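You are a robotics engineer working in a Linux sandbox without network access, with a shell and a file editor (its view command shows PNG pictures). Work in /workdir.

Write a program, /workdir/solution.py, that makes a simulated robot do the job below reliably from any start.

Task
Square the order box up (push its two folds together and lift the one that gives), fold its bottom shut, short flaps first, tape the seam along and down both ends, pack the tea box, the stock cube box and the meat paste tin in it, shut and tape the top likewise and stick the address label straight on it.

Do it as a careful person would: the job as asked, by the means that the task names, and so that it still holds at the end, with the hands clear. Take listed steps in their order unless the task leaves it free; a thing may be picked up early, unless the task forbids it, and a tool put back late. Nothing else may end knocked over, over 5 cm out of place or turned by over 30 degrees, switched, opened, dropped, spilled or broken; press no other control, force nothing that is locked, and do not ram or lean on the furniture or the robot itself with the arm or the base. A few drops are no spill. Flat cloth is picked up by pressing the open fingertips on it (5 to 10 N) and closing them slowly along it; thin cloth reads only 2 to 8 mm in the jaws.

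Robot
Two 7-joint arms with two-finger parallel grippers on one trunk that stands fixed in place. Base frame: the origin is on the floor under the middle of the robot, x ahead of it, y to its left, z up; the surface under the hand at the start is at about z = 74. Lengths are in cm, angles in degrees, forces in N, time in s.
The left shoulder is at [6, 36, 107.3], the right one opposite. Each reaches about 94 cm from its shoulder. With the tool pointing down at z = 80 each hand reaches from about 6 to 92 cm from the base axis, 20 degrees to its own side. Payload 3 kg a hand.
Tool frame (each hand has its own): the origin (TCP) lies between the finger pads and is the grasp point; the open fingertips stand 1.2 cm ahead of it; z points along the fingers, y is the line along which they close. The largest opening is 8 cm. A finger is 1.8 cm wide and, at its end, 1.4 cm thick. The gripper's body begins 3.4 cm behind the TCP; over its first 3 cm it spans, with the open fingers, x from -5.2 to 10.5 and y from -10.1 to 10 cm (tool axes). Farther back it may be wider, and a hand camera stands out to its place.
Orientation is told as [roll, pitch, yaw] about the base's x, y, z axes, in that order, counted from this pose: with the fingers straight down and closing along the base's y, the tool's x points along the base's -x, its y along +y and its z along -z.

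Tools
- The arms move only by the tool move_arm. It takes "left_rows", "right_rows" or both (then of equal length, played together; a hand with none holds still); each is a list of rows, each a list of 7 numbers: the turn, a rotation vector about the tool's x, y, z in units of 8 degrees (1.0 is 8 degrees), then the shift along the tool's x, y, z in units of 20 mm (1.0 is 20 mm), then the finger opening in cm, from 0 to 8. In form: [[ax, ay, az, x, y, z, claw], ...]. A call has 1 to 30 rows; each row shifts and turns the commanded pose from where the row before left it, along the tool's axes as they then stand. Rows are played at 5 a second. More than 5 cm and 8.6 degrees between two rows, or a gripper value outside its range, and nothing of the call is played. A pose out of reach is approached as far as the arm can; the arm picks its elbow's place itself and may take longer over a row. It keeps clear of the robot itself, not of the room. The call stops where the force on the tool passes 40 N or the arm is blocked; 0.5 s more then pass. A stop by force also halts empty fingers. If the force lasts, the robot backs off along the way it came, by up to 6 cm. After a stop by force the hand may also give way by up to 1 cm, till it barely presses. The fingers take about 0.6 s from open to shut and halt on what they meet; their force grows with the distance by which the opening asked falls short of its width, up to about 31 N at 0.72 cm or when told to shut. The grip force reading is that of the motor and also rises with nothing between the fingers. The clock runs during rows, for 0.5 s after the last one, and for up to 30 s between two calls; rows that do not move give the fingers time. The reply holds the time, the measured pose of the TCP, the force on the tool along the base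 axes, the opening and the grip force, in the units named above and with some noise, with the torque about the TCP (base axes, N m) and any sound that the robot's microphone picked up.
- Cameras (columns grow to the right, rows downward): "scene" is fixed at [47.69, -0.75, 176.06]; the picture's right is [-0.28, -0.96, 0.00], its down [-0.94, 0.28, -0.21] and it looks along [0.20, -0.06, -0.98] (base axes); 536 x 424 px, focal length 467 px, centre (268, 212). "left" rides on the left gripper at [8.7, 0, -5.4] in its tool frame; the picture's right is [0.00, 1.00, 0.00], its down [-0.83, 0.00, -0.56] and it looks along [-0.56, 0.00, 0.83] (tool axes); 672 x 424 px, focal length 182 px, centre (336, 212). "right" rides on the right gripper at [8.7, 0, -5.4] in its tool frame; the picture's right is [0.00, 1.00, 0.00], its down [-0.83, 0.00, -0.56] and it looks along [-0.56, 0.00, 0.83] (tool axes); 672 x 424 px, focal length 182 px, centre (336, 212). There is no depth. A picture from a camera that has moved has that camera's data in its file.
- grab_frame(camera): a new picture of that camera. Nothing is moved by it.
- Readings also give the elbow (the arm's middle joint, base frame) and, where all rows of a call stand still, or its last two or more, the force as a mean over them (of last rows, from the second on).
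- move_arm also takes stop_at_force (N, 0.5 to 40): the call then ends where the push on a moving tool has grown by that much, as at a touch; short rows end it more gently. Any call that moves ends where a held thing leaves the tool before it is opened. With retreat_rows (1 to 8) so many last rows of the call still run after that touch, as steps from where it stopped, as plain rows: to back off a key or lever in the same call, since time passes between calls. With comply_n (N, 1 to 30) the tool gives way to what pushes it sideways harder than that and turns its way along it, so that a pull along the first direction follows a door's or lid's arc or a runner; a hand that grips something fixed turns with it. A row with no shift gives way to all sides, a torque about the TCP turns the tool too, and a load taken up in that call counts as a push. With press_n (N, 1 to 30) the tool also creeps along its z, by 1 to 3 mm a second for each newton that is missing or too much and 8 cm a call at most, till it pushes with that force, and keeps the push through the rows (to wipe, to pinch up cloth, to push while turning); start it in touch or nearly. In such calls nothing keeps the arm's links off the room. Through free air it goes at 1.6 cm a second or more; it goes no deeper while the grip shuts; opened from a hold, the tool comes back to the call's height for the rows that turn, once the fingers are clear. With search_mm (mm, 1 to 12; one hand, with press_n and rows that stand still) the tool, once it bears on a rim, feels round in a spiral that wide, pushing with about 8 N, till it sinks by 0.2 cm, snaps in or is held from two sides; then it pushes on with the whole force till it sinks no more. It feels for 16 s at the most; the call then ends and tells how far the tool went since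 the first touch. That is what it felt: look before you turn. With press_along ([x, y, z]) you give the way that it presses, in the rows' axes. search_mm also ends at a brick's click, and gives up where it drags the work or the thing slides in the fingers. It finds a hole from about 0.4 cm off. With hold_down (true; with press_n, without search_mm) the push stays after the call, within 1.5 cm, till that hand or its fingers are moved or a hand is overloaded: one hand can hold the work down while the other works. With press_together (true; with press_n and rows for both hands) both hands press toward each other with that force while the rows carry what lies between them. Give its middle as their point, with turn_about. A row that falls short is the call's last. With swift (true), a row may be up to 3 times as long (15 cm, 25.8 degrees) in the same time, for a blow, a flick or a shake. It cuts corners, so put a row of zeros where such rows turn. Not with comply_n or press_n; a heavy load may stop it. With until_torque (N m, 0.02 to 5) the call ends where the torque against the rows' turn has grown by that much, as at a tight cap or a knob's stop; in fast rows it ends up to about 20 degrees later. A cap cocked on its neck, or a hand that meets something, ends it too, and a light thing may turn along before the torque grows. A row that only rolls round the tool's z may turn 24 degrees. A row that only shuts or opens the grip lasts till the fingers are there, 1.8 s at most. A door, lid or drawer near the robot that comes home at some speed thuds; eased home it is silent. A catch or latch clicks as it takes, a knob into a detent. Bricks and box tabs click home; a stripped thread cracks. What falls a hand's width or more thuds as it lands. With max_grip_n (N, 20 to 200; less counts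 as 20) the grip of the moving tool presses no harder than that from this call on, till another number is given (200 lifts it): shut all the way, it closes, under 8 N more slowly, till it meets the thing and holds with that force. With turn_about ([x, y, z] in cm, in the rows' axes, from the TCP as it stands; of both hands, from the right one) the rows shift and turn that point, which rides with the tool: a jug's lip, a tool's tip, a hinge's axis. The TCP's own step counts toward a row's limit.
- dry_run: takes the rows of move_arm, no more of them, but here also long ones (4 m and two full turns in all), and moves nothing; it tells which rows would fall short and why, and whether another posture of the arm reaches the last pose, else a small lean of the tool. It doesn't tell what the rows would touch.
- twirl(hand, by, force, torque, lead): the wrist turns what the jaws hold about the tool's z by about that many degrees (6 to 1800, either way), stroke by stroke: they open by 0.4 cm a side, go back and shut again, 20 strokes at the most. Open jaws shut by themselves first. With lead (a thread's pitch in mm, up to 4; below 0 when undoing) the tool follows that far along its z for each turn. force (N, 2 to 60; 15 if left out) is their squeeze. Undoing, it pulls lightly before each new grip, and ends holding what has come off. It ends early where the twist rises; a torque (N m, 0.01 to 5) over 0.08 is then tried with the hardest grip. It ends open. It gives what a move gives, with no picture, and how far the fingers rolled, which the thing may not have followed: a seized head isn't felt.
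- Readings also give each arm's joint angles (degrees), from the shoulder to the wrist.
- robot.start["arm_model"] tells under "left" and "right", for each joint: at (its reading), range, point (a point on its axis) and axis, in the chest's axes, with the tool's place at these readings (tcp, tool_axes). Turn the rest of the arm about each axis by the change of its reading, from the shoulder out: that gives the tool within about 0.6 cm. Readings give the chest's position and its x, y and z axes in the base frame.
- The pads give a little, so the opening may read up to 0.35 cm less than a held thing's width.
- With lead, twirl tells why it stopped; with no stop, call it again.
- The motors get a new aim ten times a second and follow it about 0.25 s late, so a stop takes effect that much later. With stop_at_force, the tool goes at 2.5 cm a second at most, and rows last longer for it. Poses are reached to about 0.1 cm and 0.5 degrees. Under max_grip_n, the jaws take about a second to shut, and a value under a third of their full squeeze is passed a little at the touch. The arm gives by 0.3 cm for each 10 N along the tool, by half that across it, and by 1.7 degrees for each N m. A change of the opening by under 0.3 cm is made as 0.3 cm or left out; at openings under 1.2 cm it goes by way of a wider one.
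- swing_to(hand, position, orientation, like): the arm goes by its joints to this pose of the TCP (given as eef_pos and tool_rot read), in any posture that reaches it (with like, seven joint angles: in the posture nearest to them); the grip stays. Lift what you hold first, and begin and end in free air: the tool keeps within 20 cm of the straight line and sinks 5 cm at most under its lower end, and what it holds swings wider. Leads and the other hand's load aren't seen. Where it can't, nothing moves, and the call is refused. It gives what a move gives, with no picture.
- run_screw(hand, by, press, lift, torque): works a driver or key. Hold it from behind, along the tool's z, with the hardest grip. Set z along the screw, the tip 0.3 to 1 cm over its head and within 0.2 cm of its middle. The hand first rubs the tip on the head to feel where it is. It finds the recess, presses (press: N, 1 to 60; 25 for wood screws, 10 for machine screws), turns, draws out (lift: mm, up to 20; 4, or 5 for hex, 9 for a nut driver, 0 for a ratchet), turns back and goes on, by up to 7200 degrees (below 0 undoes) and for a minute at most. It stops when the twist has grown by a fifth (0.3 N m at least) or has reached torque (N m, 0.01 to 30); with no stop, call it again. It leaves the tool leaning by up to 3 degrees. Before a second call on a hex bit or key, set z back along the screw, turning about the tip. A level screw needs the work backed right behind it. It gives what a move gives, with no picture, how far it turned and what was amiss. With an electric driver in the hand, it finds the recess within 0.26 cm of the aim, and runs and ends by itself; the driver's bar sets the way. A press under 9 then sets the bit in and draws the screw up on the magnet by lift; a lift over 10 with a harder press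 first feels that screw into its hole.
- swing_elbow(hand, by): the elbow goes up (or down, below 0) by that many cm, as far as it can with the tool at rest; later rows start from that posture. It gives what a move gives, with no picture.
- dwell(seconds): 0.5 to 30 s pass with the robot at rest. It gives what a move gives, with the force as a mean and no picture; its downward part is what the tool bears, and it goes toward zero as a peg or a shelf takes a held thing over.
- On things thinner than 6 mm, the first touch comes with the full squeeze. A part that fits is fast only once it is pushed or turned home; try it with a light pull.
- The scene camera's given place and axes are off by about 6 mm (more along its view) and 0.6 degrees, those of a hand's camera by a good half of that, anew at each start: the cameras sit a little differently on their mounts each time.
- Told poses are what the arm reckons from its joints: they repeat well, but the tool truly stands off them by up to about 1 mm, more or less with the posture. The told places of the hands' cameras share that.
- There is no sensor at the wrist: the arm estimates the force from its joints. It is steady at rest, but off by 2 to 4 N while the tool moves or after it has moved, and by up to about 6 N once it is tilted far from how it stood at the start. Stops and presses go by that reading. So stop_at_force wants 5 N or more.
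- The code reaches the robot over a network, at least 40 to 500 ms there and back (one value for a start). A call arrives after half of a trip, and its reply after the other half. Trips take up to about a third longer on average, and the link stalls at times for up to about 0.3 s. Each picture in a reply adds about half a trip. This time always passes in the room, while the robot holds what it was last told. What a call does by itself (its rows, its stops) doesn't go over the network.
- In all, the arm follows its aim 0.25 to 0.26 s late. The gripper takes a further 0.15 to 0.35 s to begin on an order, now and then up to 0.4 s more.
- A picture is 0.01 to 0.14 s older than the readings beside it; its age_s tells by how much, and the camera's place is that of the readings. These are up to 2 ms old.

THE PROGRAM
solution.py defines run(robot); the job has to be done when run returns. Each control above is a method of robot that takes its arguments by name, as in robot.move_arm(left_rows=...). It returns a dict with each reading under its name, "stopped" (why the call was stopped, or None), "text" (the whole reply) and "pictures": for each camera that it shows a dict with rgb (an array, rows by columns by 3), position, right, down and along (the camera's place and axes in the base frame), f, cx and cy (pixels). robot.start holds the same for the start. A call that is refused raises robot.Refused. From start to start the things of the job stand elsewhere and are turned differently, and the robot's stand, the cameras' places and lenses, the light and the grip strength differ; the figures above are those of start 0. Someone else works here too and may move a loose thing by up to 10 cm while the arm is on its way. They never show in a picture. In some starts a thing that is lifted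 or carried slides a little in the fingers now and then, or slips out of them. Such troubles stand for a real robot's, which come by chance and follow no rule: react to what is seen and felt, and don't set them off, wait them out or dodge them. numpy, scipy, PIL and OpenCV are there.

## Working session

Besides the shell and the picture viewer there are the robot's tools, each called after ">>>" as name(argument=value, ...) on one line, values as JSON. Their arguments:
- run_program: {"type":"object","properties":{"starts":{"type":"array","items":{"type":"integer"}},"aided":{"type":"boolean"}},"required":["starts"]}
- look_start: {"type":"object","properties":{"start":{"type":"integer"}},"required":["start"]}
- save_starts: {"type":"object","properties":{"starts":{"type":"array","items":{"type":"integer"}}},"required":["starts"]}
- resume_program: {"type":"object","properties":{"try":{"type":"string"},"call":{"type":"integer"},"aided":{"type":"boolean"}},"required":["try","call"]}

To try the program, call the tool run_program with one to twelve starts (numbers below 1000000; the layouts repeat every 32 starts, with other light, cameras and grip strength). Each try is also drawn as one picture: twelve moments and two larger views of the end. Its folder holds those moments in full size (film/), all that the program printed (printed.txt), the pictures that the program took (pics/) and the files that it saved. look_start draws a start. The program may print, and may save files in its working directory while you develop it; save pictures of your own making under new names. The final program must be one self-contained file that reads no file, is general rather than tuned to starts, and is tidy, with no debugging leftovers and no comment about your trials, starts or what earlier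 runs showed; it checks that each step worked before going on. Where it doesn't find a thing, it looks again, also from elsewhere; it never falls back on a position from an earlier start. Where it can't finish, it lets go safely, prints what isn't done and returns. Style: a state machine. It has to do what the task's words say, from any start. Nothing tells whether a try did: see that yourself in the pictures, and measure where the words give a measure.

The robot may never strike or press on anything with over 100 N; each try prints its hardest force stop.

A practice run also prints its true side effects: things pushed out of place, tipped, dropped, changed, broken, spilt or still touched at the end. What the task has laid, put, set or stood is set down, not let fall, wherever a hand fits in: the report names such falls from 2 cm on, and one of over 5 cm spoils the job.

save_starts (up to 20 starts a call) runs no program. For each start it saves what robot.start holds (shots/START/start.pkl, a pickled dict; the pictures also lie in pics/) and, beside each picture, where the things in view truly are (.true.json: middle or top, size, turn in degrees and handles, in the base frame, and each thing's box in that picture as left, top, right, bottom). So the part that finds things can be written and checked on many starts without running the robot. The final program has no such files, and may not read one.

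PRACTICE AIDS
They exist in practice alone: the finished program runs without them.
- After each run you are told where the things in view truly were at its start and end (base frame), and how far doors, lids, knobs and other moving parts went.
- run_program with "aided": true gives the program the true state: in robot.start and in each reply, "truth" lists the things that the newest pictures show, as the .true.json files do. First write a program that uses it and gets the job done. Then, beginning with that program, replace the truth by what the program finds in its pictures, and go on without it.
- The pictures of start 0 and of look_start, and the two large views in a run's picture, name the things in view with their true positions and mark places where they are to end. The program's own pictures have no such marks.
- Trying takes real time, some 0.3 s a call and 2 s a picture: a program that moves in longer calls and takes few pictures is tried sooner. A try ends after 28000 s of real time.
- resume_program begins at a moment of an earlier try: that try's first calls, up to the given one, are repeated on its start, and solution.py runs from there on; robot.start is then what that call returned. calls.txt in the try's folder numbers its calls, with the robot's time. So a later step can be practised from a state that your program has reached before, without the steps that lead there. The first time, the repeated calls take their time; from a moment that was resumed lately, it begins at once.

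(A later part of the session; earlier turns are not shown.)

```bash
cd /workdir; cat src/b_vision.py
```

```text
# ------------------------------------------------------------------ models
# A model is a list of convex faces in the frame of its Spot: along, across, up.

def rectangle(length, width, along=0.0, across=0.0):
    return np.array([(1, 1), (-1, 1), (-1, -1), (1, -1)]) * (length / 2, width / 2) + (along, across)


def circle(radius, along=0.0, across=0.0):
    return np.array([(along + radius * cosd(a), across + radius * sind(a)) for a in range(0, 360, 18)])


def sheet(outline, height):
    return np.column_stack([outline, np.full(len(outline), height)])


def prism(outline, low, high):
    bottom, top = sheet(outline, low), sheet(outline, high)
    return [top] + [np.array([bottom[k - 1], bottom[k], top[k], top[k - 1]]) for k in range(len(top))]


def section(shear):
    """The corners of the box, seen along its tube."""
    signs = rectangle(2, 2)
    return signs @ [[LENGTH / 2 + BOARD * sind(shear), 0], [HALF_WIDTH * cosd(shear), WIDTH / 2 * sind(shear) + BOARD]]


def flaps(rim, angles, outward=Z):
    """The flaps on a rim, counted left, near, right, far. At 0 they go on from the walls, at 90 they are shut."""
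    faces = []
    for start, end, angle in zip(rim, np.roll(rim, -1, axis=0), angles):
        edge = unit(end - start)
        hinge = np.array([start + 0.5 * edge, end - 0.5 * edge]) + BOARD * sind(angle) * outward
        faces.append(np.vstack([hinge, hinge[::-1] + FLAP * (outward * cosd(angle) + np.cross(Z, edge) * sind(angle))]))
    return faces


def lying_tube(shear):
    corners = section(shear)
    faces = prism(corners, -WALL / 2, WALL / 2)[1:]
    for end in (-1, 1):
        faces += flaps(sheet(corners, end * WALL / 2), np.zeros(4), end * Z)
    return [face[:, (2, 0, 1)] * (1, -1, 1) + corners[0, 1] * Z for face in faces]


def standing_box(deck, shear, *flap_angles):
    faces = prism(section(shear), 0, deck - BOARD)
    return faces + flaps(faces[0], flap_angles)


FLAP_ANGLES = {'open': (0, 0, 0, 0), 'short flaps shut': (0, 90, 0, 90), 'long flaps ajar': (45, 90, 45, 90),
               'shut': (90, 90, 90, 90)}

GOODS = {'tea box': (10.0, 5.5, 4.0), 'stock cube box': (7.5, 4.8, 2.8), 'meat paste tin': (5.4, 5.4, 3.8)}

HANDLE = prism(rectangle(12.8, 2.0, -5.55), 1.6, 4.3)

# For each thing on the table: its colour, the parts that have that colour and the ways it is turned at first.
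# The gun's Spot is where the jaws take it.
LOOKS = {
    'tea box': ('green', prism(rectangle(10.0, 5.5), 0, 4.0), range(0, 180, 20)),
    'stock cube box': ('orange', prism(rectangle(7.5, 4.8), 0, 2.8), range(0, 180, 20)),
    'meat paste tin': ('gold', [sheet(circle(2.7), 3.8)], [0]),
    'tape gun': ('red', HANDLE + [sheet(circle(3.6, 6.85, 2.75), 5.4)], range(-48, 49, 8)),
    'label feeder': ('dark', prism(rectangle(11.0, 12.0), 0, 7.3), range(-36, 37, 18)),
}
# The same for things that have fallen on another side, with all the ways they can be turned.
FALLEN_LOOKS = {
    'tea box': ('green', prism(rectangle(10.0, 4.0), 0, 5.5), range(0, 180, 20)),
    'stock cube box': ('orange', prism(rectangle(7.5, 2.8), 0, 4.8), range(0, 180, 20)),
    'tape gun': ('red', prism(rectangle(11.6, 2.0, -6.15), 1.6, 4.3) + [sheet(circle(3.6, 6.85, -2.75)[12:19], 5.2)],
                 range(-144, 216, 8)),
}
LABEL_PAPER = [sheet(rectangle(9.8, 7.6, -0.8), 0)]
FEEDER_HEIGHT = 7.5

# The room that each takes up, in blocks of length, width, height, along and across.
BLOCKS = {
    **{name: [(*size, 0, 0)] for name, size in GOODS.items()},
    'tape gun': [(13, 2.4, 4.4, -5.5, 0), (10.6, 10.6, 5.8, 6.9, 2.7), (10, 6, 5.6, 14, -1.5)],
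    'label feeder': [(11.2, 12, 7.7, 0, 0), (3.2, 7.8, 7.7, -7, 0)],
}


# ------------------------------------------------------------------ vision

def ramp(value, zero, one):
    return np.clip((value - zero) / (one - zero), 0, 1)


class View:
    """The part of a hand camera's picture that is clear of the fingers."""

    ROWS = 262
    # Hue, its tolerance, and the strengths at which a colour begins and is full.
    HUES = {'card': (55, 25, 0.06, 0.3), 'orange': (55, 20, 0.3, 0.55), 'gold': (85, 15, 0.08, 0.25),
            'green': (160, 25, 0.06, 0.25), 'red': (4, 18, 0.25, 0.6)}

    def __init__(self, hand, picture):
        self.hand = hand
        self.told = np.array(picture['position']), np.column_stack([picture[key] for key in ('right', 'down', 'along')])
        self.position, self.axes = self.told
        self.focal, self.centre = picture['f'], np.array([picture['cx'], picture['cy']]) - 0.5
        rgb = np.asarray(picture['rgb'], np.uint8)
        self.grey = cv2.cvtColor(rgb[:self.ROWS], cv2.COLOR_RGB2GRAY)
        # Colours are taken relative to the grey things in view, starting from the gripper's body.
        logs = np.log(cv2.GaussianBlur(rgb.astype(np.float32), (0, 0), 0.8) + 6)
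        chroma, light = -np.diff(logs, axis=2), logs.mean(axis=2)
        neutral = np.linalg.norm(chroma - np.median(chroma[-30:], axis=(0, 1)), axis=2) < 0.1
        chroma = (chroma - np.median(chroma[neutral], axis=0))[:self.ROWS]
        self.light = (light - np.median(light[neutral]))[:self.ROWS]
        self.hue = np.degrees(np.arctan2(chroma[..., 1], chroma[..., 0]))
        self.strength = np.linalg.norm(chroma, axis=2)
        self.maps = {}

    def correct(self, error):
        """Allow for the camera's seat on its mount: a shift and a turn in its own axes."""
        position, camera_axes = self.told
        self.position = position + camera_axes @ error[:3]
        self.axes = camera_axes @ Rotation.from_rotvec(error[3:], degrees=True).as_matrix()
        return self

    def project(self, points):
        local = (points - self.position) @ self.axes
        return self.centre + self.focal * local[..., :2] / np.maximum(local[..., 2:], 0.5)

    def colour_map(self, colour):
        """From 0 to 1, how much each pixel has that colour. Print is filled in."""
        if colour not in self.maps:
            if colour in self.HUES:
                hue, tolerance, faint, full = self.HUES[colour]
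                share = ramp(np.abs(wrap(self.hue - hue)), tolerance + 8, tolerance) * ramp(self.strength, faint, full)
            else:
                share = ramp(self.strength, 0.28, 0.16) * ramp(self.light, *{'dark': (-0.3, -0.6), 'white': (-0.1, 0.25)}[colour])
            size = 3 if colour in ('card', 'red', 'dark') else 7
            self.maps[colour] = cv2.morphologyEx(share.astype(np.float32), cv2.MORPH_CLOSE, np.ones((size, size)))
        return self.maps[colour]

    @staticmethod
    def sample(image, pixels, outside=0.0):
        return map_coordinates(image, [pixels[..., 1], pixels[..., 0]], order=1, cval=outside, output=float)

    def share(self, colour, points):
        return self.sample(self.colour_map(colour), self.project(points))

    def outline(self, faces, points, tangents):
        """Which points on the edges lie on the outline of the faces, and its outward normals there."""
        silhouette = np.zeros(np.add(self.grey.shape, 400), np.uint8)
        for face in faces:
            corners = np.clip(self.project(face) + 200, -9000, 9000)
            cv2.fillConvexPoly(silhouette, np.round(corners * 8).astype(np.int32), 1, shift=3)
        pixels = self.project(points)
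        normals = (self.project(points + 0.05 * tangents) - pixels) @ [[0, 1], [-1, 0]]
        normals /= np.linalg.norm(normals, axis=1, keepdims=True) + 1e-9
        behind, ahead = (self.sample(silhouette, pixels + 200 + side * 2 * normals) for side in (-1, 1))
        chosen = np.flatnonzero(np.abs(behind - ahead) > 0.9)
        return chosen, pixels[chosen], (normals * np.sign(behind - ahead)[:, None])[chosen]

    def edges(self, colour, pixels, normals, reach):
        """How far along each normal the colour ends; nan where it does not."""
        steps = np.arange(-reach - 2.5, reach + 2.51, 0.25)
        profiles = self.sample(self.colour_map(colour), pixels[:, None] + steps[:, None] * normals[:, None], np.nan)
        weights = np.sin(np.linspace(0, 2 * np.pi, 21))
        drops = np.nan_to_num(sliding_window_view(profiles, 21, axis=1) @ weights / weights[:10].sum())
        offsets = steps[10:-10]
        best = np.argmax(drops - 0.15 * np.abs(offsets) / reach, axis=1)
        return np.where(drops.max(axis=1, initial=0) > 0.3, offsets[best], np.nan)

    def features(self):
        """Rays in the camera's axes to the picture's key points, and their descriptors."""
        points, descriptors = cv2.SIFT_create(contrastThreshold=0.02, enable_precise_upscale=True).detectAndCompute(self.grey, None)
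        rays = sheet((np.array([point.pt for point in points]) - self.centre) / self.focal, 1)
        return (rays / np.linalg.norm(rays, axis=1, keepdims=True),
                np.sqrt(descriptors / descriptors.sum(axis=1, keepdims=True)))


def ray_gaps(first, second, first_rays, second_rays):
    """By what angle, in radians, rays from two views miss each other."""
    base = unit(second.position - first.position)
    first_rays, second_rays = first_rays @ first.axes.T, second_rays @ second.axes.T
    first_normals, second_normals = np.cross(base, first_rays), np.cross(base, second_rays)
    return ((first_normals * second_rays).sum(axis=-1)
            / np.sqrt((first_normals ** 2).sum(axis=-1) + (second_normals ** 2).sum(axis=-1)))


def search(views, colour, faces, spots, height):
    """The likeliest of the spots, best first: the model has its colour there and its surroundings have not."""
    inside = np.vstack([face.mean(axis=0) + 0.8 * (np.vstack([face, (face + np.roll(face, 1, axis=0)) / 2]) - face.mean(axis=0))
                        for face in faces] + [face.mean(axis=0) for face in faces])
    low, high = inside.min(axis=0), inside.max(axis=0)
    ring = sheet((low + high)[:2] / 2 + circle(1.0) * (0.7 * (high - low)[:2] + 2), (low + high)[2] / 2)
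    merits = []
    for part in np.array_split(spots, len(spots) // 1500 + 1):
        turns = Rotation.from_euler('z', part[:, 2:], degrees=True).as_matrix()
        points = np.vstack([inside, ring]) @ turns.transpose(0, 2, 1) + sheet(part[:, :2], TABLE + height)[:, None]
        shares = sum(view.share(colour, points) for view in views)
        merits.extend(shares[:, :len(inside)].mean(axis=1) - 0.6 * shares[:, len(inside):].mean(axis=1))
    merits = np.array(merits)
    while merits.max() > 0.15:
        best = spots[np.argmax(merits)]
        merits[np.linalg.norm((spots - best) * (1, 1, 0.03), axis=1) < 4] = 0
        yield best


def fit(views, colour, model, guess, height):
    """Move x, y, yaw and the model's own angles until its outline lies on the colour's edges.

    Returns them with the share of the outline that does, in each view.
    """
    def placed(values):
        turn = rot(Z, values[2])
        return [face @ turn.T + (values[0], values[1], TABLE + height) for face in model(*values[3:])]

    def sides(values):
        faces = placed(values)
        starts = np.vstack(faces)
        return starts, np.vstack([np.roll(face, -1, axis=0) for face in faces]) - starts

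    def edge_points(values):
        starts, spans = sides(values)
        return starts[owners] + fractions[:, None] * spans[owners]

    def misses(values):
        points = edge_points(values)
        return np.concatenate([((view.project(points[chosen]) - targets) * normals).sum(axis=1)
                               for view, chosen, targets, normals in matches] + [(values - guess)[2:] / 15])

    values = guess = np.array(guess, float)
    counts = np.ceil(np.linalg.norm(sides(values)[1], axis=1) / 0.9).astype(int)
    owners = np.repeat(np.arange(len(counts)), counts)
    fractions = np.concatenate([(np.arange(count) + 0.5) / count for count in counts])
    for reach in (14, 9, 6, 4, 3, 2):
        matches, support = [], []
        for view in views:
            chosen, pixels, normals = view.outline(placed(values), edge_points(values), sides(values)[1][owners])
            offsets = view.edges(colour, pixels, normals, reach)
            seen = np.isfinite(offsets)
            matches.append((view, chosen[seen], (pixels + offsets[:, None] * normals)[seen], normals[seen]))
            in_picture = np.isfinite(view.sample(view.light, pixels, np.nan))
            support.append(np.sum(np.abs(offsets[seen]) < reach) / max(in_picture.sum(), len(chosen) / 2, 1))
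        values = least_squares(misses, values, bounds=(guess - 20, guess + 20), loss='cauchy', f_scale=reach / 3, max_nfev=8).x
    return values, np.array(support)


def locate(views, colour, model, spots, angles=(), height=0.0, tries=8):
    """The best fit from among the spots, and its support in each view."""
    fits = [((0, 0, 0), np.zeros(len(views)))]
    for spot in islice(search(views, colour, model(*angles), spots, height), tries):
        fits.append(fit(views, colour, model, [*spot, *angles], height))
        if fits[-1][1].mean() > 0.8:
            break
    values, support = max(fits, key=lambda found: found[1].max() + found[1].mean())
    return Spot(*values[:3]), support


def grid(xs, ys, yaws):
    return np.array(list(product(xs, ys, yaws)), float)


def around(spot, span, turn):
    offsets = np.arange(-span, span + 0.1, 1.5)
    return grid(spot.x + offsets, spot.y + offsets, spot.yaw + np.arange(-turn, turn + 1, 10))


def see_box(views, shapes, yaw, deck):
    """Which of the shapes the box has and where it is, or None. The first shape has the benefit of the doubt."""
    models = {'flat': (partial(lying_tube, 2), ()), 'lying': (lying_tube, (63,)),
              **{shape: (partial(standing_box, deck), (90, *angles)) for shape, angles in FLAP_ANGLES.items()}}
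    spots = grid(np.arange(48, 87, 2), np.arange(-40, 21, 2), yaw + np.arange(-25, 26, 10))
    fits = {shape: locate(views, 'card', models[shape][0], spots, models[shape][1], tries=2) for shape in shapes}
    shape = max(fits, key=lambda shape: fits[shape][1].mean() + 0.08 * (shape == shapes[0]))
    spot, support = fits[shape]
    return (shape, replace(spot, yaw=wrap(spot.yaw + 35, 180) - 35)) if support.mean() > 0.55 else None


def see_thing(views, name, height=0.0, near=None, sure=0.68, anyhow=False):
    """Where the thing is, or None. With anyhow it may have fallen, else it lies as it did."""
    def attempt(fallen):
        colour, faces, yaws = (FALLEN_LOOKS if fallen else LOOKS)[name]
        if anyhow:
            yaws = FALLEN_LOOKS[name][2]
        elif near and name == 'tape gun':
            yaws = near.yaw + np.array(yaws)
        places = around(near, 12, 0) if near else grid(np.arange(42, 97, 1.5), np.arange(-76, 53, 1.5), [0])
        spots = np.vstack([places * (1, 1, 0) + (0, 0, yaw) for yaw in yaws])
        spot, support = locate(views, colour, lambda: faces, spots, height=height)
        return replace(spot, fallen=fallen), support.max()

    anyhow = anyhow and name in FALLEN_LOOKS
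    spot, support = max(map(attempt, (False, True) if anyhow else (bool(near and near.fallen),)),
                        key=lambda found: found[1] - 0.05 * found[0].fallen)
    return spot if support > sure else None


def see_gun_slip(views, pose):
    """How the gun has shifted and turned in the jaws of the hand at that pose, in its tool frame, or None."""
    # It can only move in the plane of the pads, so that plane takes the table's place.
    plane = pose[1][:, (0, 2, 1)] * (-1, 1, 1)
    for view in views:
        view.position, view.axes = (view.position - pose[0]) @ plane + TABLE * Z, plane.T @ view.axes
    handle = [(face - HANDLE_HEIGHT * Z)[:, (0, 2, 1)] * (1, -1, 1) for face in HANDLE]
    spot, support = locate(views, 'red', lambda: handle, grid((-1, 0, 1), (-1, 0, 1), range(-20, 25, 4)))
    return (np.array([-spot.x, 0, spot.y]), rot(Y, spot.yaw)) if support.max() > 0.5 else None


def see_label(views, near, height):
    spot, support = locate(views, 'white', lambda: LABEL_PAPER, around(near, 7.5, 30), height=height)
    return spot if support.max() > 0.7 else None


def see_tape(views, box, deck):
    """Whether tape covers both sides of the seam and runs down the near end."""
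    def covered(points, beside):
        def strength(view, across):
            return view.sample(view.strength, view.project(points + across * box.across), np.nan)
        return max(np.mean(np.minimum(strength(view, -0.6), strength(view, 0.6))
                           > np.fmin(strength(view, -beside), strength(view, beside)) + 0.08) for view in views)
    return (covered(np.array([box.point(along, 0, deck) for along in range(-11, 12)]), 6) > 0.85
            and covered(np.array([box.point(-HALF_LENGTH, 0, deck - down) for down in (1, 1.5, 2, 2.5, 3)]), 6) > 0.7)


class Cameras:
    """The two hand cameras."""

    def __init__(self, robot):
        self.robot = robot
        self.errors = {hand: np.zeros(6) for hand in SIDE}

    def look(self, *hands):
        return [View(hand, self.robot.grab_frame(camera=hand)['pictures'][hand]).correct(self.errors[hand])
                for hand in hands]

    def calibrate(self, views):
        """Find how the cameras sit on their mounts, from points that several views share."""
        matches = []
        for (first, (rays, looks)), (second, (other_rays, other_looks)) in combinations(
                [(view, view.features()) for view in views], 2):
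            likeness = looks @ other_looks.T * (np.abs(ray_gaps(first, second, rays[:, None], other_rays)) < 0.03)
            partners = likeness.argmax(axis=1)
            second_best, best = np.sort(likeness, axis=1)[:, -2:].T
            sure = ((likeness.argmax(axis=0)[partners] == np.arange(len(rays)))
                    & (best > 0.88) & (1 - best < 0.55 * (1 - second_best)))
            matches.append((first, second, rays[sure], other_rays[partners[sure]]))

        def misses(errors):
            self.errors = dict(zip(SIDE, errors.reshape(2, 6)))
            for view in views:
                view.correct(self.errors[view.hand])
            return np.concatenate([views[0].focal * ray_gaps(*match) for match in matches] + [0.6 * errors])

        errors = np.zeros(12)
        for scale in (2, 0.8, 0.3):
            errors = least_squares(misses, errors, loss='cauchy', f_scale=scale).x
        misses(errors)
```

```bash
cd /workdir; sed -n 1,440p src/c_job.py
```

```text
# --------------------------------------------------------------- clearance

def wrist_of(pose):
    return pose[0] - 20.7 * pose[1][:, 2]


def hand_outline(hand, pose, opening):
    """Points on the outside of a gripper and of the wrist's housing, which faces the elbow."""
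    body = product((-2.2, 2.2), np.linspace(-10, 10, 9), (-3.4, -10))
    block = product((-5.2,), (-1.5, 1.5), (-4.6, -8))
    camera = product((6, 8, 10.5), (-1.5, 1.5), (-4.6, -7.5))
    fingers = product((-0.9, 0.9), np.outer((-1, 1), (opening / 2, opening / 2 + 1.4)).ravel(), (1.2,))
    gripper = np.vstack([*body, *block, *camera, *fingers, sheet(circle(5), -14), sheet(circle(5), -20)])
    housing = np.vstack([sheet(circle(5.5, 8.8), side) for side in (-5, 2, 9.5)])[:, (0, 2, 1)]
    wrist_axes = axes(pose[1][:, 2], (SHOULDER[hand] - wrist_of(pose)) / 2 + 22 * Z)
    return np.vstack([pose[0] + gripper @ pose[1].T, wrist_of(pose) + housing @ wrist_axes.T])


def footprint(spot, length, width):
    return np.array([spot.point(a * length / 2, b * width / 2, 1) for a, b in product(np.linspace(-1, 1, 5), repeat=2)])


def clearance(points, spot, blocks):
    """How far the points keep from blocks that stand on the table; below 0 inside one."""
    blocks = np.array(blocks, float)
    local = (np.atleast_2d(points) - spot.centre) @ np.column_stack([spot.along, spot.across, Z])
    excess = np.abs(local[:, None] - sheet(blocks[:, 3:], 0)) - blocks[:, :3] * (0.5, 0.5, 1)
    return np.min(np.linalg.norm(np.maximum(excess, 0), axis=2) + np.minimum(excess.max(axis=2), 0))


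def spare_reach(hand, pose):
    """How much farther the arm could stretch."""
    offset = (SHOULDER[hand] - wrist_of(pose)) @ pose[1]
    return 70.5 - np.hypot(offset[2], np.linalg.norm(offset[:2]) - 8.8)


def pointing_down(swing, tilt=0.0):
    """Tool axes with the camera swung round from the robot's side and lowered by tilt."""
    return rot(Z, swing) @ TOOL_DOWN @ rot(Y, -tilt)


# --------------------------------------------------------------------- job

@dataclass(frozen=True)
class Clamp:
    """Both hands' fingertips against opposite walls of the box. They slide if they lean much."""
    spot: Spot      # under the point between the hands
    half: float     # from that point to the walls
    height: float
    rolls: tuple    # of the left and the right hand, from the camera pointing up
    gap: float = 0.0
    turn: float = 0.0

    TIP = np.array([0.9, 0.0, 1.2])
    LEAN = 12

    def but(self, **changes):
        return replace(self, **changes)

    def poses(self, *gaps):
        across, poses = self.spot.across, {}
        for (hand, side), roll, gap in zip(SIDE.items(), self.rolls, gaps or [self.gap] * 2):
            tool_axes = rot(across, roll + self.turn) @ axes(-side * across * cosd(self.LEAN) - Z * sind(self.LEAN), Z)
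            poses[hand] = placing(self.TIP, self.spot.point(0, side * (self.half + gap), self.height), tool_axes)
        return poses


@dataclass(frozen=True)
class Stowage:
    """How one of the goods is held and where it goes on the floor of the box."""
    hand: str           # its camera points to the long wall on its own side
    place: tuple        # the middle of the thing, along and across the box
    overhang: float     # how far that lies from the TCP toward the camera
    grip_height: float  # the TCP above its underside
    tilt: float = 0.0   # of the hand alone, toward its camera
    lean: float = 0.0   # of hand and thing, away from the robot
    spare: float = 0.0  # left under it, so that the fingers keep off its neighbour


# The hand all but fills the box, and the short flaps sweep its ends when they are
# creased. So the goods go in near the middle, the lowest first.
STOWAGE = {
    'stock cube box': Stowage('right', (-3.8, -0.1), 2.3, 2.1, lean=20.0),
    'meat paste tin': Stowage('right', (1.45, 5.2), -0.7, 3.3, tilt=16.0),
    'tea box': Stowage('left', (2.05, -3.1), -0.45, 3.7, lean=-8.0, spare=0.7),
}

# Where the left hand goes to calibrate its camera (x, y, height, swing, tilt); the right one mirrors it.
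SURVEY = [(50, 24, 29, 0, 40), (62, 38, 30, 25, 5), (66, 26, 28, -30, -5), (68, 32, 30, -85, 15), (60, 30, 30, -45, 25),
          (58, 20, 38, 10, 5)]

# Where the hands go to look at the work: x, to either side of the box, height and tilt.
VIEWPOINTS = [(49, 22, 39, 20), (56, 34, 38, 12), (44, 17, 44, 22)]

# The shapes that the box goes through, each with the state that takes it on from there.
STAGES = {'flat': 'square', 'lying': 'stand_on_end', 'open': 'fold_short_flaps', 'short flaps shut': 'fold_long_flaps',
          'long flaps ajar': 'tape', 'shut': 'inspect_tape'}

OPEN_BOX = (2 * HALF_LENGTH, 2 * HALF_WIDTH, WALL + 2 * BOARD + FLAP, 0, 0)
NO_SLIP = np.zeros(3), np.eye(3)

STEPS = ['square the box up', 'fold the bottom shut', 'tape the bottom', 'pack the goods',
         'fold the top shut', 'tape the top', 'stick the label on']


class Job:
    """The state machine. Each state is a method that returns the next one."""

    VISITS = 7  # to one state, at one stage of the job

    def __init__(self, robot):
        self.arms = Arms(robot)
        self.cameras = Cameras(robot)
        self.box = Spot(65, -8, 0)  # until it has been seen: in front of the robot
        self.blank = None           # where it lay flat: that much of the table is free
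        self.bench = None           # where it is worked on
        self.things = {}
        self.bumps = Counter()      # how often a hand has met something on its way to each
        self.handled = set()        # the things that have been in the jaws
        self.gun_home = None
        self.gun_slip = NO_SLIP     # how the gun has shifted and turned in the jaws
        self.upright = False
        self.packed = set()
        self.done = set()

    def run(self, state='calibrate'):
        visits = Counter()
        while state and visits[state, self.end, len(self.packed)] < self.VISITS:
            visits[state, self.end, len(self.packed)] += 1
            try:
                state = self.step(state)
            except (Setback, self.arms.robot.Refused) as trouble:
                print(f'{state}: {trouble}')
                self.withdraw()
                state = getattr(trouble, 'back_to', None) or state
        missing = [step for step in STEPS if step not in self.done]
        print('Not done: ' + ', '.join(missing) if missing else 'The order is packed, taped and labelled.')

    def step(self, state):
        return getattr(self, state)()

    def withdraw(self):
        """Let go and take the hands up. A state puts down what it carries before it fails."""
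        for hand in SIDE:
            self.arms.sync(hand)
            self.arms.grip(hand, min(self.arms.width(hand) + 1.5, 8))
        self.rise(self.deck + 15)

    def rise(self, height, *hands):
        """Lift the hands straight up to at least that height over the table."""
        hands = hands or SIDE
        self.arms.sync(*hands)
        self.arms.shift({hand: max(0, TABLE + height - self.arms.aim[hand][0][2]) * Z for hand in hands})

    # ---- what is where

    @property
    def end(self):
        """The end of the box that is up."""
        return 'top' if self.upright else 'bottom'

    @property
    def deck(self):
        """The height of that end when it is shut."""
        return 10.64 if self.upright else 18.87

    def seek(self, what, see):
        """Look with both hands, from one viewpoint after another, until see finds it in the views."""
        for x, aside, up, tilt in VIEWPOINTS:
            self.arms.travel([{hand: (np.array([x, self.box.y + side * aside, TABLE + up]), pointing_down(0, tilt))
                               for hand, side in SIDE.items()}], claw=8)
            for hand in SIDE:
                self.arms.unwind(hand)
            found = see(self.cameras.look(*SIDE))
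            if found:
                return found
        raise Setback(f'the {what} is not to be seen')

    def find_box(self, shape, *others):
        """Look at the box and at what is round it. If it has one of the other shapes, go to the state for that."""
        def see(views):
            for name, spot in self.things.items():
                self.things[name] = see_thing(views, name, near=spot) or spot
            return next(filter(None, (see_box(views, (shape, *others), self.box.yaw + turn, self.deck)
                                      for turn in (0, -60, 60))), None)

        seen, self.box = self.seek('box', see)
        check(seen == shape, f'the box is not as expected ({seen})', back_to=STAGES[seen])
        return self.box

    def check_box_stayed(self, shape):
        """A last look from where the hands are."""
        found = see_box(self.cameras.look(*SIDE), [shape], self.box.yaw, self.deck)
        check(not found or found[1].distance(self.box) < 1.5, 'the box has been moved')

    def find_thing(self, name):
        self.things[name] = self.seek(name, partial(see_thing, name=name, anyhow=name in self.handled))
        return self.things[name]

    def look_closely(self, hand, name):
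        """Whether the thing has stayed where it was seen."""
        before = self.things[name]
        found = see_thing(self.cameras.look(hand), name, near=before, sure=0.45)
        check(found, f'the {name} is not where it was')
        self.things[name] = found
        return found.distance(before) < 1.5

    def room(self, points, *ignored):
        """How far the points keep from the things on the table."""
        return min((clearance(points, spot, BLOCKS[name]) for name, spot in self.things.items() if name not in ignored),
                   default=np.inf)

    def room_by_box(self, points, *ignored, box=None):
        return min(self.room(points, *ignored), clearance(points, box or self.box, [OPEN_BOX]) - 1)

    # ---- getting to know the table

    def calibrate(self):
        views = []
        for x, y, up, swing, tilt in SURVEY:
            self.arms.travel([{hand: (np.array([x, side * y - 4, TABLE + up]), pointing_down(side * swing, tilt))
                               for hand, side in SIDE.items()}], claw=8)
            views += self.cameras.look(*SIDE)
        self.cameras.calibrate(views)
        return 'survey'

    def survey(self):
        self.blank = self.find_box('flat')
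        for name in LOOKS:
            self.find_thing(name)
        return 'square'

    # ---- squaring the box up

    @staticmethod
    def tube_clamp(tube):
        """The two pairs of fingertips stand at an angle, so only a square tube fits between them."""
        return Clamp(tube.moved(-1.2), HALF_LENGTH, 12.0, rolls=(-55, -25))

    def choose_rest(self, blank):
        """Where to slide the blank while it is opened, so that both hands can get at the tube."""
        def merit(spot):
            tube = spot.moved(0, -6.5)
            poses = self.tube_clamp(tube).but(height=10.7).poses(2, 5)
            room = min(self.room(hand_outline(hand, pose, 4.5)) for hand, pose in poses.items())
            reach = min(spare_reach(hand, pose) for hand, pose in poses.items())
            return (min(room - 1.2, 0) + 0.3 * min(reach - 9, 0) + 0.5 * min(self.room(footprint(tube, TUBE, 32)), 0)
                    - 0.08 * spot.distance(blank) - 0.04 * abs(spot.yaw - blank.yaw))

        return max((replace(blank.moved(0, shift), yaw=blank.yaw + turn)
                    for shift, turn in product(range(0, 7, 2), range(-16, 17, 4))), key=merit)

    def choose_hold(self, blank):
        """Where along the folds to push, and how far to the right the left hand has to go to stand up clear of the feeder."""
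        for away, hold in product(range(0, 9, 2), (0, -2)):
            pose = blank.point(hold, 22.5 - away, 1.5), axes(-Z, blank.across)
            if self.room(hand_outline('left', pose, 4), *GOODS) > 1 and (hold or spare_reach('left', pose) > 6 + away):
                break
        return hold, away

    def square(self):
        """Push the folds together, lift the one that gives and bend it well past upright."""
        arms, blank = self.arms, self.find_box('flat', 'lying')
        rest, (hold, away) = self.choose_rest(blank), self.choose_hold(blank)

        def hands(shear, squeeze, lift=0.0, roll=None, lean=0.0, shift=0.0):
            """Finger sides at both folds. Sheared far over, the tube rolls on its lower edge."""
            spot = blank.toward(rest, ramp(shear, 25, 80))
            u, v = spot.along, spot.across
            if roll is None:
                roll = ramp(shear, 40, 80) * bearing((LENGTH + WIDTH * cosd(shear), WIDTH * sind(shear)))
                lean = max(0, shear - roll - 42)
                if away:  # the left hand leans in at first, and is later lifted over the feeder
                    lean -= 22 * ramp(shear, 21, 17)
                    shift = away * np.interp(shear, (14, 17, 25, 80), (0, 1, 1, 0))
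                    lift += np.interp(shear, (21, 25, 60, 80), (0, 3, 3, 0))
            left = LENGTH * (v * cosd(roll) + Z * sind(roll))
            right = WIDTH * (-v * cosd(shear - roll) + Z * sind(shear - roll))
            edge = spot.point(hold, -shift - (left + right) @ v / 2, BOARD + lift)
            gap = 0.25 * ramp(shear, 2, 90) - squeeze
            steep = shear - roll - lean
            dodge = max(0, 4.3 * sind(steep) - 5.8 * cosd(steep)) / sind(shear - roll)
            return {'left': placing((-0.9, 0, 1.2), edge + left + (gap + dodge) * v, rot(u, -lean) @ axes(-Z, v)),
                    'right': placing((-0.9, 0, 1.0), edge + right - gap * v, axes(-Z, -v))}

        arms.travel([hands(2, 0, 22), hands(2, 2, 15)], claw=4 + hold / 2)
        self.check_box_stayed('flat')

        # Coming down inside the folds and moving out nudges aside what lies too near them.
        arms.travel([hands(2, 2, 5)])
        check(arms.move([hands(2, 2, 1), hands(2, -0.8, 1), hands(2, -0.8)], step=0.5, stop_at_force=12),
              'the fingers met something on their way to the folds')
        unloaded = arms.squeeze(blank.across)
        arms.move([hands(2, 0.4), hands(7, 0.4), hands(7, 0.9)], step=0.2)
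        check(arms.squeeze(blank.across) - unloaded > 6, 'the fingers found no folds to push')
        shears = [10, 14, 17, 21, *np.linspace(25, 131, 19)]
        check(arms.move([hands(shear, np.interp(shear, (7, 25), (0.9, 0.4))) for shear in shears], step=0.8),
              'the blank jammed')
        arms.move([hands(120, 0.4), hands(110, 0.4), hands(103, 0.4, roll=30, lean=31, shift=1),
                   hands(98, 0.4, roll=20, lean=36, shift=2), hands(92, 0.4, roll=10, lean=30, shift=3),
                   hands(86, 0.4, roll=4, lean=20, shift=3), hands(80, 0.4, roll=0, lean=10, shift=3)], step=1.2)
        arms.move([hands(80, -2, roll=0, lean=10, shift=3), hands(80, -3, 3, roll=0, shift=3)], step=0.5)
        arms.shift({'left': 14 * Z, 'right': 2 * Z - 3 * rest.across})
        self.rise(26)
        self.box = rest.moved(0, -6.5)
        return 'stand_on_end'

    def benches(self):
        """Places for the box: about where the blank lay, and far enough out for the right arm to tape its near end."""
        xs = np.maximum(np.arange(60, 68), self.blank.x - 11)
        spots = [Spot(x, self.blank.y + dy, -12) for x, dy in product(xs, range(-12, 13))]
        return [spot for spot in spots if np.linalg.norm((spot.centre - SHOULDER['right'])[:2]) > 61.5]

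    def choose_bench(self):
        def merit(spot):
            room = min(self.room(spot.centre) - 17.5, self.room(spot.centre, *GOODS, 'tape gun') - 21)
            return min(room, 0) + 0.1 * min(room, 4) - 0.05 * abs(spot.y + 8) - 0.1 * abs(spot.x - 62)

        return max(self.benches(), key=merit)

    def tighten(self, clamp, unloaded):
        """Close both hands on the box until they hold it."""
        while True:
            self.arms.move([clamp.poses()], step=0.4)
            missing = 11 - (self.arms.squeeze(clamp.spot.across) - unloaded)
            if missing < 1.5:
                return clamp
            clamp = clamp.but(gap=clamp.gap - min(missing / 35, 0.3))
            check(clamp.gap > -1.4, 'the hands found no box between them')

    def quarter_turn(self, clamp, unloaded, spot, height):
        """Lift the box, turn its near side up, set it down and let go. Returns the open clamp."""
        arms = self.arms
        way = [clamp.but(spot=clamp.spot.toward(spot, turn / 90), height=22, turn=turn) for turn in range(0, 91, 15)]
        turned = arms.move([held.poses() for held in way], step=1.5)
        above, clamp = (way[-1], way[-1].but(height=height + 0.1)) if turned else (way[0], clamp)
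        arms.move([above.poses(), clamp.but(height=clamp.height + 3).poses()], step=1.5)
        held = arms.squeeze(spot.across) - unloaded > 3
        arms.move([clamp.poses(), clamp.poses(), clamp.poses(2, 2)], step=0.4)
        check(turned and held, 'the box was not turned')
        return clamp.but(gap=2)

    def leave(self, clamp):
        self.arms.move([clamp.but(height=clamp.height + 6, gap=3).poses(), clamp.but(height=34, gap=8).poses()])

    def stand_on_end(self):
        """Clamp the tube between the hands and stand it up with its bottom flaps on top."""
        arms, tube = self.arms, self.find_box('lying', 'flat', 'open')
        self.bench = self.choose_bench()
        clamp = self.tube_clamp(tube)
        hold, low = clamp.height, clamp.but(height=clamp.height - 1.3)
        arms.travel([clamp.but(height=29).poses(3, 6)], claw=4.5)
        check(arms.move([low.poses(2, 5)], step=2), 'a hand met something beside the tube')
        unloaded = arms.squeeze(tube.across)
        arms.move([low.poses(0.3, 2), clamp.but(height=hold - 0.4).poses(0, 0.8), clamp.poses(-0.2, -0.2)], step=0.4)
        clamp = self.tighten(clamp.but(height=hold + 0.3, gap=-0.4), unloaded)
        clamp = self.tighten(clamp.but(height=hold + 1.5), unloaded)
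        spot = Spot(self.bench.x + hold - HALF_WIDTH, self.bench.y, 0)
        self.leave(self.quarter_turn(clamp, unloaded, spot, TUBE / 2 + clamp.spot.distance(tube)))
        self.box = replace(self.bench, yaw=-90)
        return 'fold_short_flaps'

    # ---- folding an end shut

    def slide_box(self, goal, *shapes):
        """Look at the box. Unless it stands at the goal, take it by a long flap and slide it there."""
        arms, start = self.arms, self.find_box(*shapes)
        if start.distance(goal) < 2.5 and abs(start.yaw - goal.yaw) < 6:
            return start

        def pinch(share, up=0.0):
            spot = start.toward(goal, share)
            return (spot.point(0, -(WIDTH + BOARD) / 2, self.deck + FLAP - 2.3 + up),
                    pointing_down(spot.yaw + (180 if min(start.yaw, goal.yaw) < -55 else 0)))

        arms.travel([{'right': pinch(0, 8)}], claw=5)
        check(arms.go('right', pinch(0), step=2), 'the hand came down on the box')
        check(0.15 < arms.grip('right', 0, max_grip_n=200) < 0.8, 'the jaws missed the flap')
        check(arms.go('right', *map(pinch, np.linspace(0, 1, 13)[1:]), step=1.5), 'the box met something')
        arms.grip('right', 4)
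        arms.go('right', pinch(1, 8))
        arms.travel([{'right': pinch(0.3, 12)}])
        self.box = goal
        box = self.find_box(*shapes)
        check(box.distance(goal) < 3 and abs(box.yaw - goal.yaw) < 7, 'the box did not follow the hand')
        return box

    def fold_short_flaps(self):
        """Bend both short flaps far into the box, so that they spring back only to level."""
        arms, hinge = self.arms, self.deck - 0.62
        if self.upright:
            box = self.slide_box(replace(self.bench, yaw=-38), 'open', 'short flaps shut')
        else:
            box = self.find_box('open', 'lying', 'short flaps shut')
            self.done.add('square the box up')

        def hands(angle, radius, gap=0.0, up=0.0):
            poses = {}
            for hand, side in SIDE.items():
                out = -side * box.along
                aside = side * box.across if box.yaw > -55 else -box.across
                tool_axes = rot(np.cross(Z, out), -15 * ramp(angle, 50, 0)) @ axes(-Z, aside * cosd(28) + out * sind(28))
                inner = -np.sign(tool_axes[:, 1] @ out)
                tip = (0.9 * ramp(angle, 70, 100), inner * (5.4 - 1.4 * ramp(angle, 70, 100)), 1.2)
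                flap, face = Z * cosd(angle) - out * sind(angle), out * cosd(angle) + Z * sind(angle)
                point = box.point(up=hinge + up) + LENGTH / 2 * out + 2 * aside + radius * flap + (BOARD + gap) * face
                poses[hand] = placing(tip, point, tool_axes)
            return poses

        def fold(angles):
            return [hands(angle, np.interp(angle, (0, 90, 128, 135), (7, 5, 4, 3.8))) for angle in angles]

        arms.travel([hands(0, 7, 1.8, 5)], claw=8)
        check(arms.move([hands(0, 7, 1.8)], step=0.5, stop_at_force=10), 'a finger came down on a flap')
        check(arms.move(fold(range(0, 121, 10)), step=1), 'the short flaps jammed')
        for angle in range(130, 171, 10):
            if not arms.move(fold((angle - 5, angle)), step=0.4, stop_at_force=14):
                break
        arms.move([dict(arms.aim)] * 10)
        arms.move([hands(back, 4.2) for back in range(angle - 20, 69, -10)], step=1)
        self.rise(self.deck + 14)
        return 'fold_long_flaps'

    def on_long_flap(self, hand, angle, gap=0.0, up=0.0):
        """The fingertips against the outside of the long flap on the hand's own side."""
        out = SIDE[hand] * self.box.across
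        flap, face = Z * cosd(angle) - out * sind(angle), out * cosd(angle) + Z * sind(angle)
        point = (self.box.point(0, SIDE[hand] * WIDTH / 2, self.deck - 0.27 + up)
                 + max(3.75, 6 - angle / 40) * flap + (BOARD + gap) * face)
        return placing((np.interp(angle, (55, 75), (-0.9, 0.9)), 0, 1.2), point, rot(np.cross(Z, out), 25) @ axes(-Z, out))

    def fold_long_flaps(self):
        arms = self.arms
        self.slide_box(self.bench, 'short flaps shut', 'open', 'long flaps ajar')

        def hands(angle, gap=0.0, up=0.0):
            return {hand: self.on_long_flap(hand, angle, gap, up) for hand in SIDE}
```

```bash
cd /workdir; sed -n 441,700p src/c_job.py
```

```text
        arms.travel([hands(0, 3, 8)], claw=5)
        arms.move([hands(0, 1.5)], step=2)
        if not arms.move([hands(angle) for angle in range(0, 61, 10)], step=1, stop_at_force=15):
            arms.move([hands(0, 1.5), hands(0, 3, 10)], step=2)
            self.fold_over_short_flap()
        arms.move([hands(angle) for angle in (70, 80, 90, 98)], step=1)
        arms.move([hands(angle) for angle in range(80, 19, -10)], step=1)
        arms.move([hands(20, 3, 10)])
        return 'tape'

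    def fold_over_short_flap(self):
        """Where the goods kept the near short flap from being creased flat, it blocks the long ones.

        The left hand lays its fingers on it and steadies the box while the right hand starts its flap.
        """
        arms, box, flap = self.arms, self.box, self.on_long_flap

        def holding(back, up, lean=58):
            return placing((0.9, 0, -1.3), box.point(-HALF_LENGTH - back, 0, self.deck - 0.3 + up),
                           rot(box.across, -lean) @ axes(-Z, -box.along))

        arms.travel([{'left': holding(4, 16, 20)}, {'left': holding(1, 8)}, {'left': holding(0, 4)}], claw=3)
        unloaded = arms.force('left')
        arms.go('left', holding(0, -0.3), step=0.5, stop_at_force=14)
        arms.bear_down('left', 18, unloaded)
        arms.go('right', flap('right', 0, 1.5), step=2)
        check(arms.go('right', *[flap('right', angle) for angle in range(0, 61, 10)], step=1, stop_at_force=20),
              'the right long flap jammed')
        arms.go('left', holding(0, 1), holding(5, 3), holding(6, 16, 20), step=2)
        arms.travel([{'left': flap('left', 0, 8, 12)}, {'left': flap('left', 0, 3, 8)}], claw=5)
        arms.go('left', flap('left', 0, 1.5), step=2)
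        check(arms.move([{'left': flap('left', angle), 'right': flap('right', 60 + angle / 6)} for angle in range(0, 61, 10)],
                        step=1, stop_at_force=20), 'the left long flap jammed')

    # ---- taping

    def tape(self):
        self.find_thing('tape gun')
        self.find_box('long flaps ajar', 'short flaps shut', 'shut')
        self.done.add(f'fold the {self.end} shut')
        self.lay_strip()
        return 'inspect_tape'

    def inspect_tape(self):
        box = self.find_box('shut', 'long flaps ajar')
        if not see_tape(self.cameras.look(*SIDE), box, self.deck):
            self.lay_strip()
            raise Setback('the seam needed another strip of tape')
        self.done.add(f'tape the {self.end}')
        return 'label' if self.upright else 'turn_upright'

    def lay_strip(self):
        self.take_gun()
        try:
            self.present_gun()
            self.hold_flaps()
            self.run_tape()
        finally:
            self.return_gun()
        self.rise(self.deck + 12, 'left')

    def hold_flaps(self):
        """The left hand holds both long flaps down near the robot's end."""
        def pose(up):
            return placing((0.9, 0, 1.2), self.box.point(-8, 0, self.deck + up),
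                           rot(self.box.across, -25) @ axes(-Z, -self.box.along))

        self.arms.travel([{'left': pose(10)}], claw=8)
        unloaded = self.arms.force('left')
        check(self.arms.go('left', pose(-0.2), step=1), 'the long flaps would not go down')
        self.arms.bear_down('left', 22, unloaded)

    def hold_edge(self):
        """The left hand moves out of the gun's way and holds the box by its left edge."""
        arms, box = self.arms, self.box

        def pose(across, up):
            return placing((-0.9, 0, 1.2), box.point(2, across, self.deck + up),
                           axes(-box.across * sind(55) - Z * cosd(55), Z))

        position, tool_axes = arms.aim['left']
        aside = position + 8 * Z + 24 * box.across
        arms.go('left', (position + 5 * Z, tool_axes), (aside, axes(-Z, -box.along)), step=3)
        arms.travel([{'left': p} for p in ((aside, axes(-Z, -box.across)), pose(15, 4), pose(7.6, 1.2))], claw=6)
        unloaded = arms.force('left')
        arms.go('left', pose(7.6, -0.2), step=0.4)
        arms.bear_down('left', 20, unloaded)

    def gun_grip(self, gun, up=0.0):
        shift, turn = self.gun_slip
        return placing(shift, gun.point(up=HANDLE_HEIGHT + up), axes(-Z, -gun.along) @ turn.T)

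    @property
    def roller(self):
        shift, turn = self.gun_slip
        return shift + turn @ ROLLER

    def gun_pose(self, along, up, tilt=0.0, across=0.0):
        """The roller at that place from the middle of the box's upper end, the gun tilted toward the robot."""
        box = self.box
        return placing(self.roller, box.point(along, across, self.deck + up),
                       rot(box.across, -tilt) @ axes(box.across, Z) @ self.gun_slip[1].T)

    def holds_gun(self):
        return abs(self.arms.width('right') - HANDLE_WIDTH) < 0.4

    def take_gun(self):
        arms, self.gun_slip = self.arms, NO_SLIP
        for up, back in ((22, 6), (12, 2)):
            gun = self.things['tape gun']
            above = gun.point(-back, 0, HANDLE_HEIGHT + up)
            arms.travel([{'right': (above, pointing_down(gun.yaw * share))} for share in ((0.5, 1) if up > 12 else (1,))],
                        claw=8)
            self.look_closely('right', 'tape gun')
        gun = self.things['tape gun']
        if gun.fallen:
            self.gun_slip = -PLATE_OVERHANG * X, np.eye(3)
        arms.travel([{'right': self.gun_grip(gun, 6)}], claw=5)
        check(arms.go('right', self.gun_grip(gun), step=0.5, stop_at_force=10), 'the hand came down on the tape gun')
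        arms.grip('right', 0, max_grip_n=200)
        check(self.holds_gun(), 'the jaws missed the tape gun')
        self.handled.add('tape gun')
        self.gun_home = self.gun_home or gun
        arms.go('right', *self.gun_way(gun)[:-1], step=2.5)

    def gun_way(self, gun):
        """From the gun's place on the table to where it hangs beside the box."""
        return ([self.gun_grip(replace(gun, yaw=yaw), 18) for yaw in (gun.yaw, gun.yaw / 2)]
                + [(self.box.point(4, -28, 29), axes(self.box.across, Z))])

    def present_gun(self):
        """Hang the gun beyond the far end. Its weight can turn it in the jaws, so the left hand looks how it sits."""
        arms, gun = self.arms, self.things['tape gun']
        check(self.holds_gun(), 'the tape gun slipped from the jaws')
        arms.travel([{'right': self.gun_way(gun)[-1]}], step=2.5, turn=6)
        if gun.fallen:
            self.right_gun(turn_over=True)
        else:
            arms.travel([{'right': self.gun_pose(16.5, -2, 0, -15)}], step=2.5, turn=6)
        for last in (False, True):
            arms.travel([{'right': self.gun_pose(16.5, -2)}], step=2.5, turn=6)
            arms.travel([{'left': (self.box.point(-6, 4, self.deck + 29), pointing_down(self.box.yaw, 45))}])
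            self.gun_slip = see_gun_slip(self.cameras.look('left'), arms.pose('right')) or NO_SLIP
            if last or self.gun_slip[1][0, 2] < sind(6):
                return
            self.right_gun()

    def right_gun(self, turn_over=False):
        """Hang the gun to the left of the box, where the left fingertips push it back into line with the jaws."""
        arms, box, shift = self.arms, self.box, self.gun_slip[0]
        hanging = box.point(0, 19, 36), axes(box.across, Z)
        high = shifted(hanging, (self.deck - 7) * Z)
        aside = box.point(0, 42, 36), pointing_down(box.yaw)

        def pushing(gap):
            return placing((0, 0, 1.2), hanging[0] + hanging[1] @ (shift + (-9, 0, 2.5 + gap)), axes(-box.across, Z))

        arms.travel([{'left': aside}, {'left': pushing(13)}], claw=1)
        self.rise(self.deck + 29, 'right')
        arms.travel([{'right': high}, {'right': hanging}], step=2.5)
        arms.go('left', pushing(6), step=2.5)
        arms.go('left', pushing(0), step=0.5, stop_at_force=10)
        arms.travel([{'left': pushing(13)}, {'left': aside}])
        self.gun_slip = shift, np.eye(3)
        if turn_over:
            self.turn_gun_over(hanging)
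            arms.travel([{'left': aside}])
        arms.travel([{'right': high}, {'right': self.gun_pose(16.5, 11.5)}], step=2.5)

    def turn_gun_over(self, hanging):
        """The left hand takes the end of the handle and turns the hanging gun half round; the right one takes it back."""
        arms, box = self.arms, self.box

        def at_end(up, swing=-90, across=0.0):
            return hanging[0] + (10 - PLATE_OVERHANG + up) * Z + across * box.across, pointing_down(box.yaw + swing)

        def hand_over(giver, taker):
            check(abs(arms.grip(taker, 0, max_grip_n=200) - HANDLE_WIDTH) < 0.4, 'the jaws missed the tape gun')
            arms.grip(giver, 6)

        arms.travel([{'left': at_end(6, across=14)}, {'left': at_end(6)}], claw=6)
        check(arms.go('left', at_end(0), step=0.5, stop_at_force=10), 'the hand came down on the tape gun')
        hand_over('right', 'left')
        arms.go('right', shifted(hanging, -14 * box.across), step=2)
        arms.go('left', at_end(0, 0), at_end(0, 90), turn=5)
        hanging = shifted(hanging, -PLATE_OVERHANG * Z)
        arms.go('right', shifted(hanging, -14 * box.across), shifted(hanging, -5 * box.across), hanging, step=1.5)
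        hand_over('left', 'right')
        arms.go('left', at_end(6, 90), at_end(6, 90, 14), step=2)
        self.gun_slip = NO_SLIP

    def run_tape(self):
        """Roll the tape up the far end, along the seam and down the near end, and cut it."""
        arms, box, tail = self.arms, self.box, -6.1

        def roll(*points, **options):
            """Whether tape was heard coming off the roll."""
            arms.go('right', *[self.gun_pose(*point) for point in points], pivot=self.roller, **options)
            check(arms.width('right') > 1, 'the tape gun slipped from the jaws')
            return 'rip' in arms.heard

        def roller_at():
            offset = arms.point('right', self.roller) - box.point(up=self.deck)
            return offset @ box.along, offset[2]

        # A weak grip lets the gun give way, so the roller is pressed on until the tape is heard to take.
        for wall in HALF_LENGTH + ROLLER_RADIUS - np.array([1.1, 1.7, 2.3]):
            roll((15, -1), (15, tail), step=1.5, turn=4)
            if roll((wall, tail), (wall, -0.6), step=0.4):
                break
        else:
            roll((15.5, 0), (15.5, 0, 0, -15), step=2)
            raise Setback('the tape did not take on the far end')
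        roll((wall, 0.85), (wall - 0.15, 1.35), (12, 1.6, 10), step=0.4, turn=4)
        roll((12, 0.3, 10), step=0.1, stop_at_force=6)
        shift, turn = self.gun_slip
        self.gun_slip = shift - turn @ X * (roller_at()[1] - ROLLER_RADIUS), turn
        level = ROLLER_RADIUS - 0.22
        roll((12, level + 0.05, 10), (10, level, 18), (6, level, 20), step=0.5)
        self.hold_edge()
        roll((-10, level, 20), step=0.7)
        roll((-11, level, 40), (-11.5, level - 0.25, 60), (-12.2, level - 0.35, 78), step=0.4, turn=5)
        roll((-13.5, 0.5, 78), (-14, -0.3, 78), (-14, -0.9, 78), step=0.3)
        roll(*[(-14, -0.9, 78)] * 5, press_n=6, press_along=(self.gun_pose(0, 0, 78)[1].T @ box.along).tolist())
        arms.sync('right')
        wall = min(roller_at()[0] + 0.45, -11)
        roll((wall, tail, 78), step=0.5)
        for tilt in (46, 41, 37, 33):
            roll((wall, tail, tilt), step=0.5, turn=3)
            if 'snap' in arms.heard:
                break
        roll((wall - 5, tail, tilt), step=1)
        roll((wall - 5, 0, tilt), (wall - 5, 0, 10, -24), step=2.5, turn=6)

    def return_gun(self):
        arms = self.arms
        if arms.width('right') > 1:
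            arms.go('right', *self.gun_way(self.gun_home)[::-1], step=2.5, turn=6)
            arms.sync('right')
            arms.go('right', self.gun_grip(self.gun_home, 1.5), step=1.5)
            arms.go('right', self.gun_grip(self.gun_home, -0.2), step=0.3, stop_at_force=7)
            self.things['tape gun'] = self.gun_home
        arms.grip('right', 5)
        self.rise(24, 'right')

    # ---- packing

    def packing_spot(self, bench=None):
        """In line with the right arm, the open box leaves room for its wrist between the flaps."""
        bench = bench or self.bench
        return replace(bench, yaw=bearing(bench.centre - SHOULDER['right']) - 10)

    def turn_upright(self):
        """Clamp the box by its long walls and turn it over, resting it on its end half way."""
        arms, box = self.arms, self.find_box('shut')
        first_hold, last_hold, off_centre = 13.2, 9.0, 3.0
        clamp = Clamp(box.moved(-off_centre), HALF_WIDTH, first_hold, rolls=(-35, -35), gap=2)
        arms.travel([clamp.but(height=28, gap=5).poses()], claw=4.5)
        check(arms.move([clamp.poses()], step=2), 'a hand met something beside the box')
        unloaded = arms.squeeze(box.across)
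```

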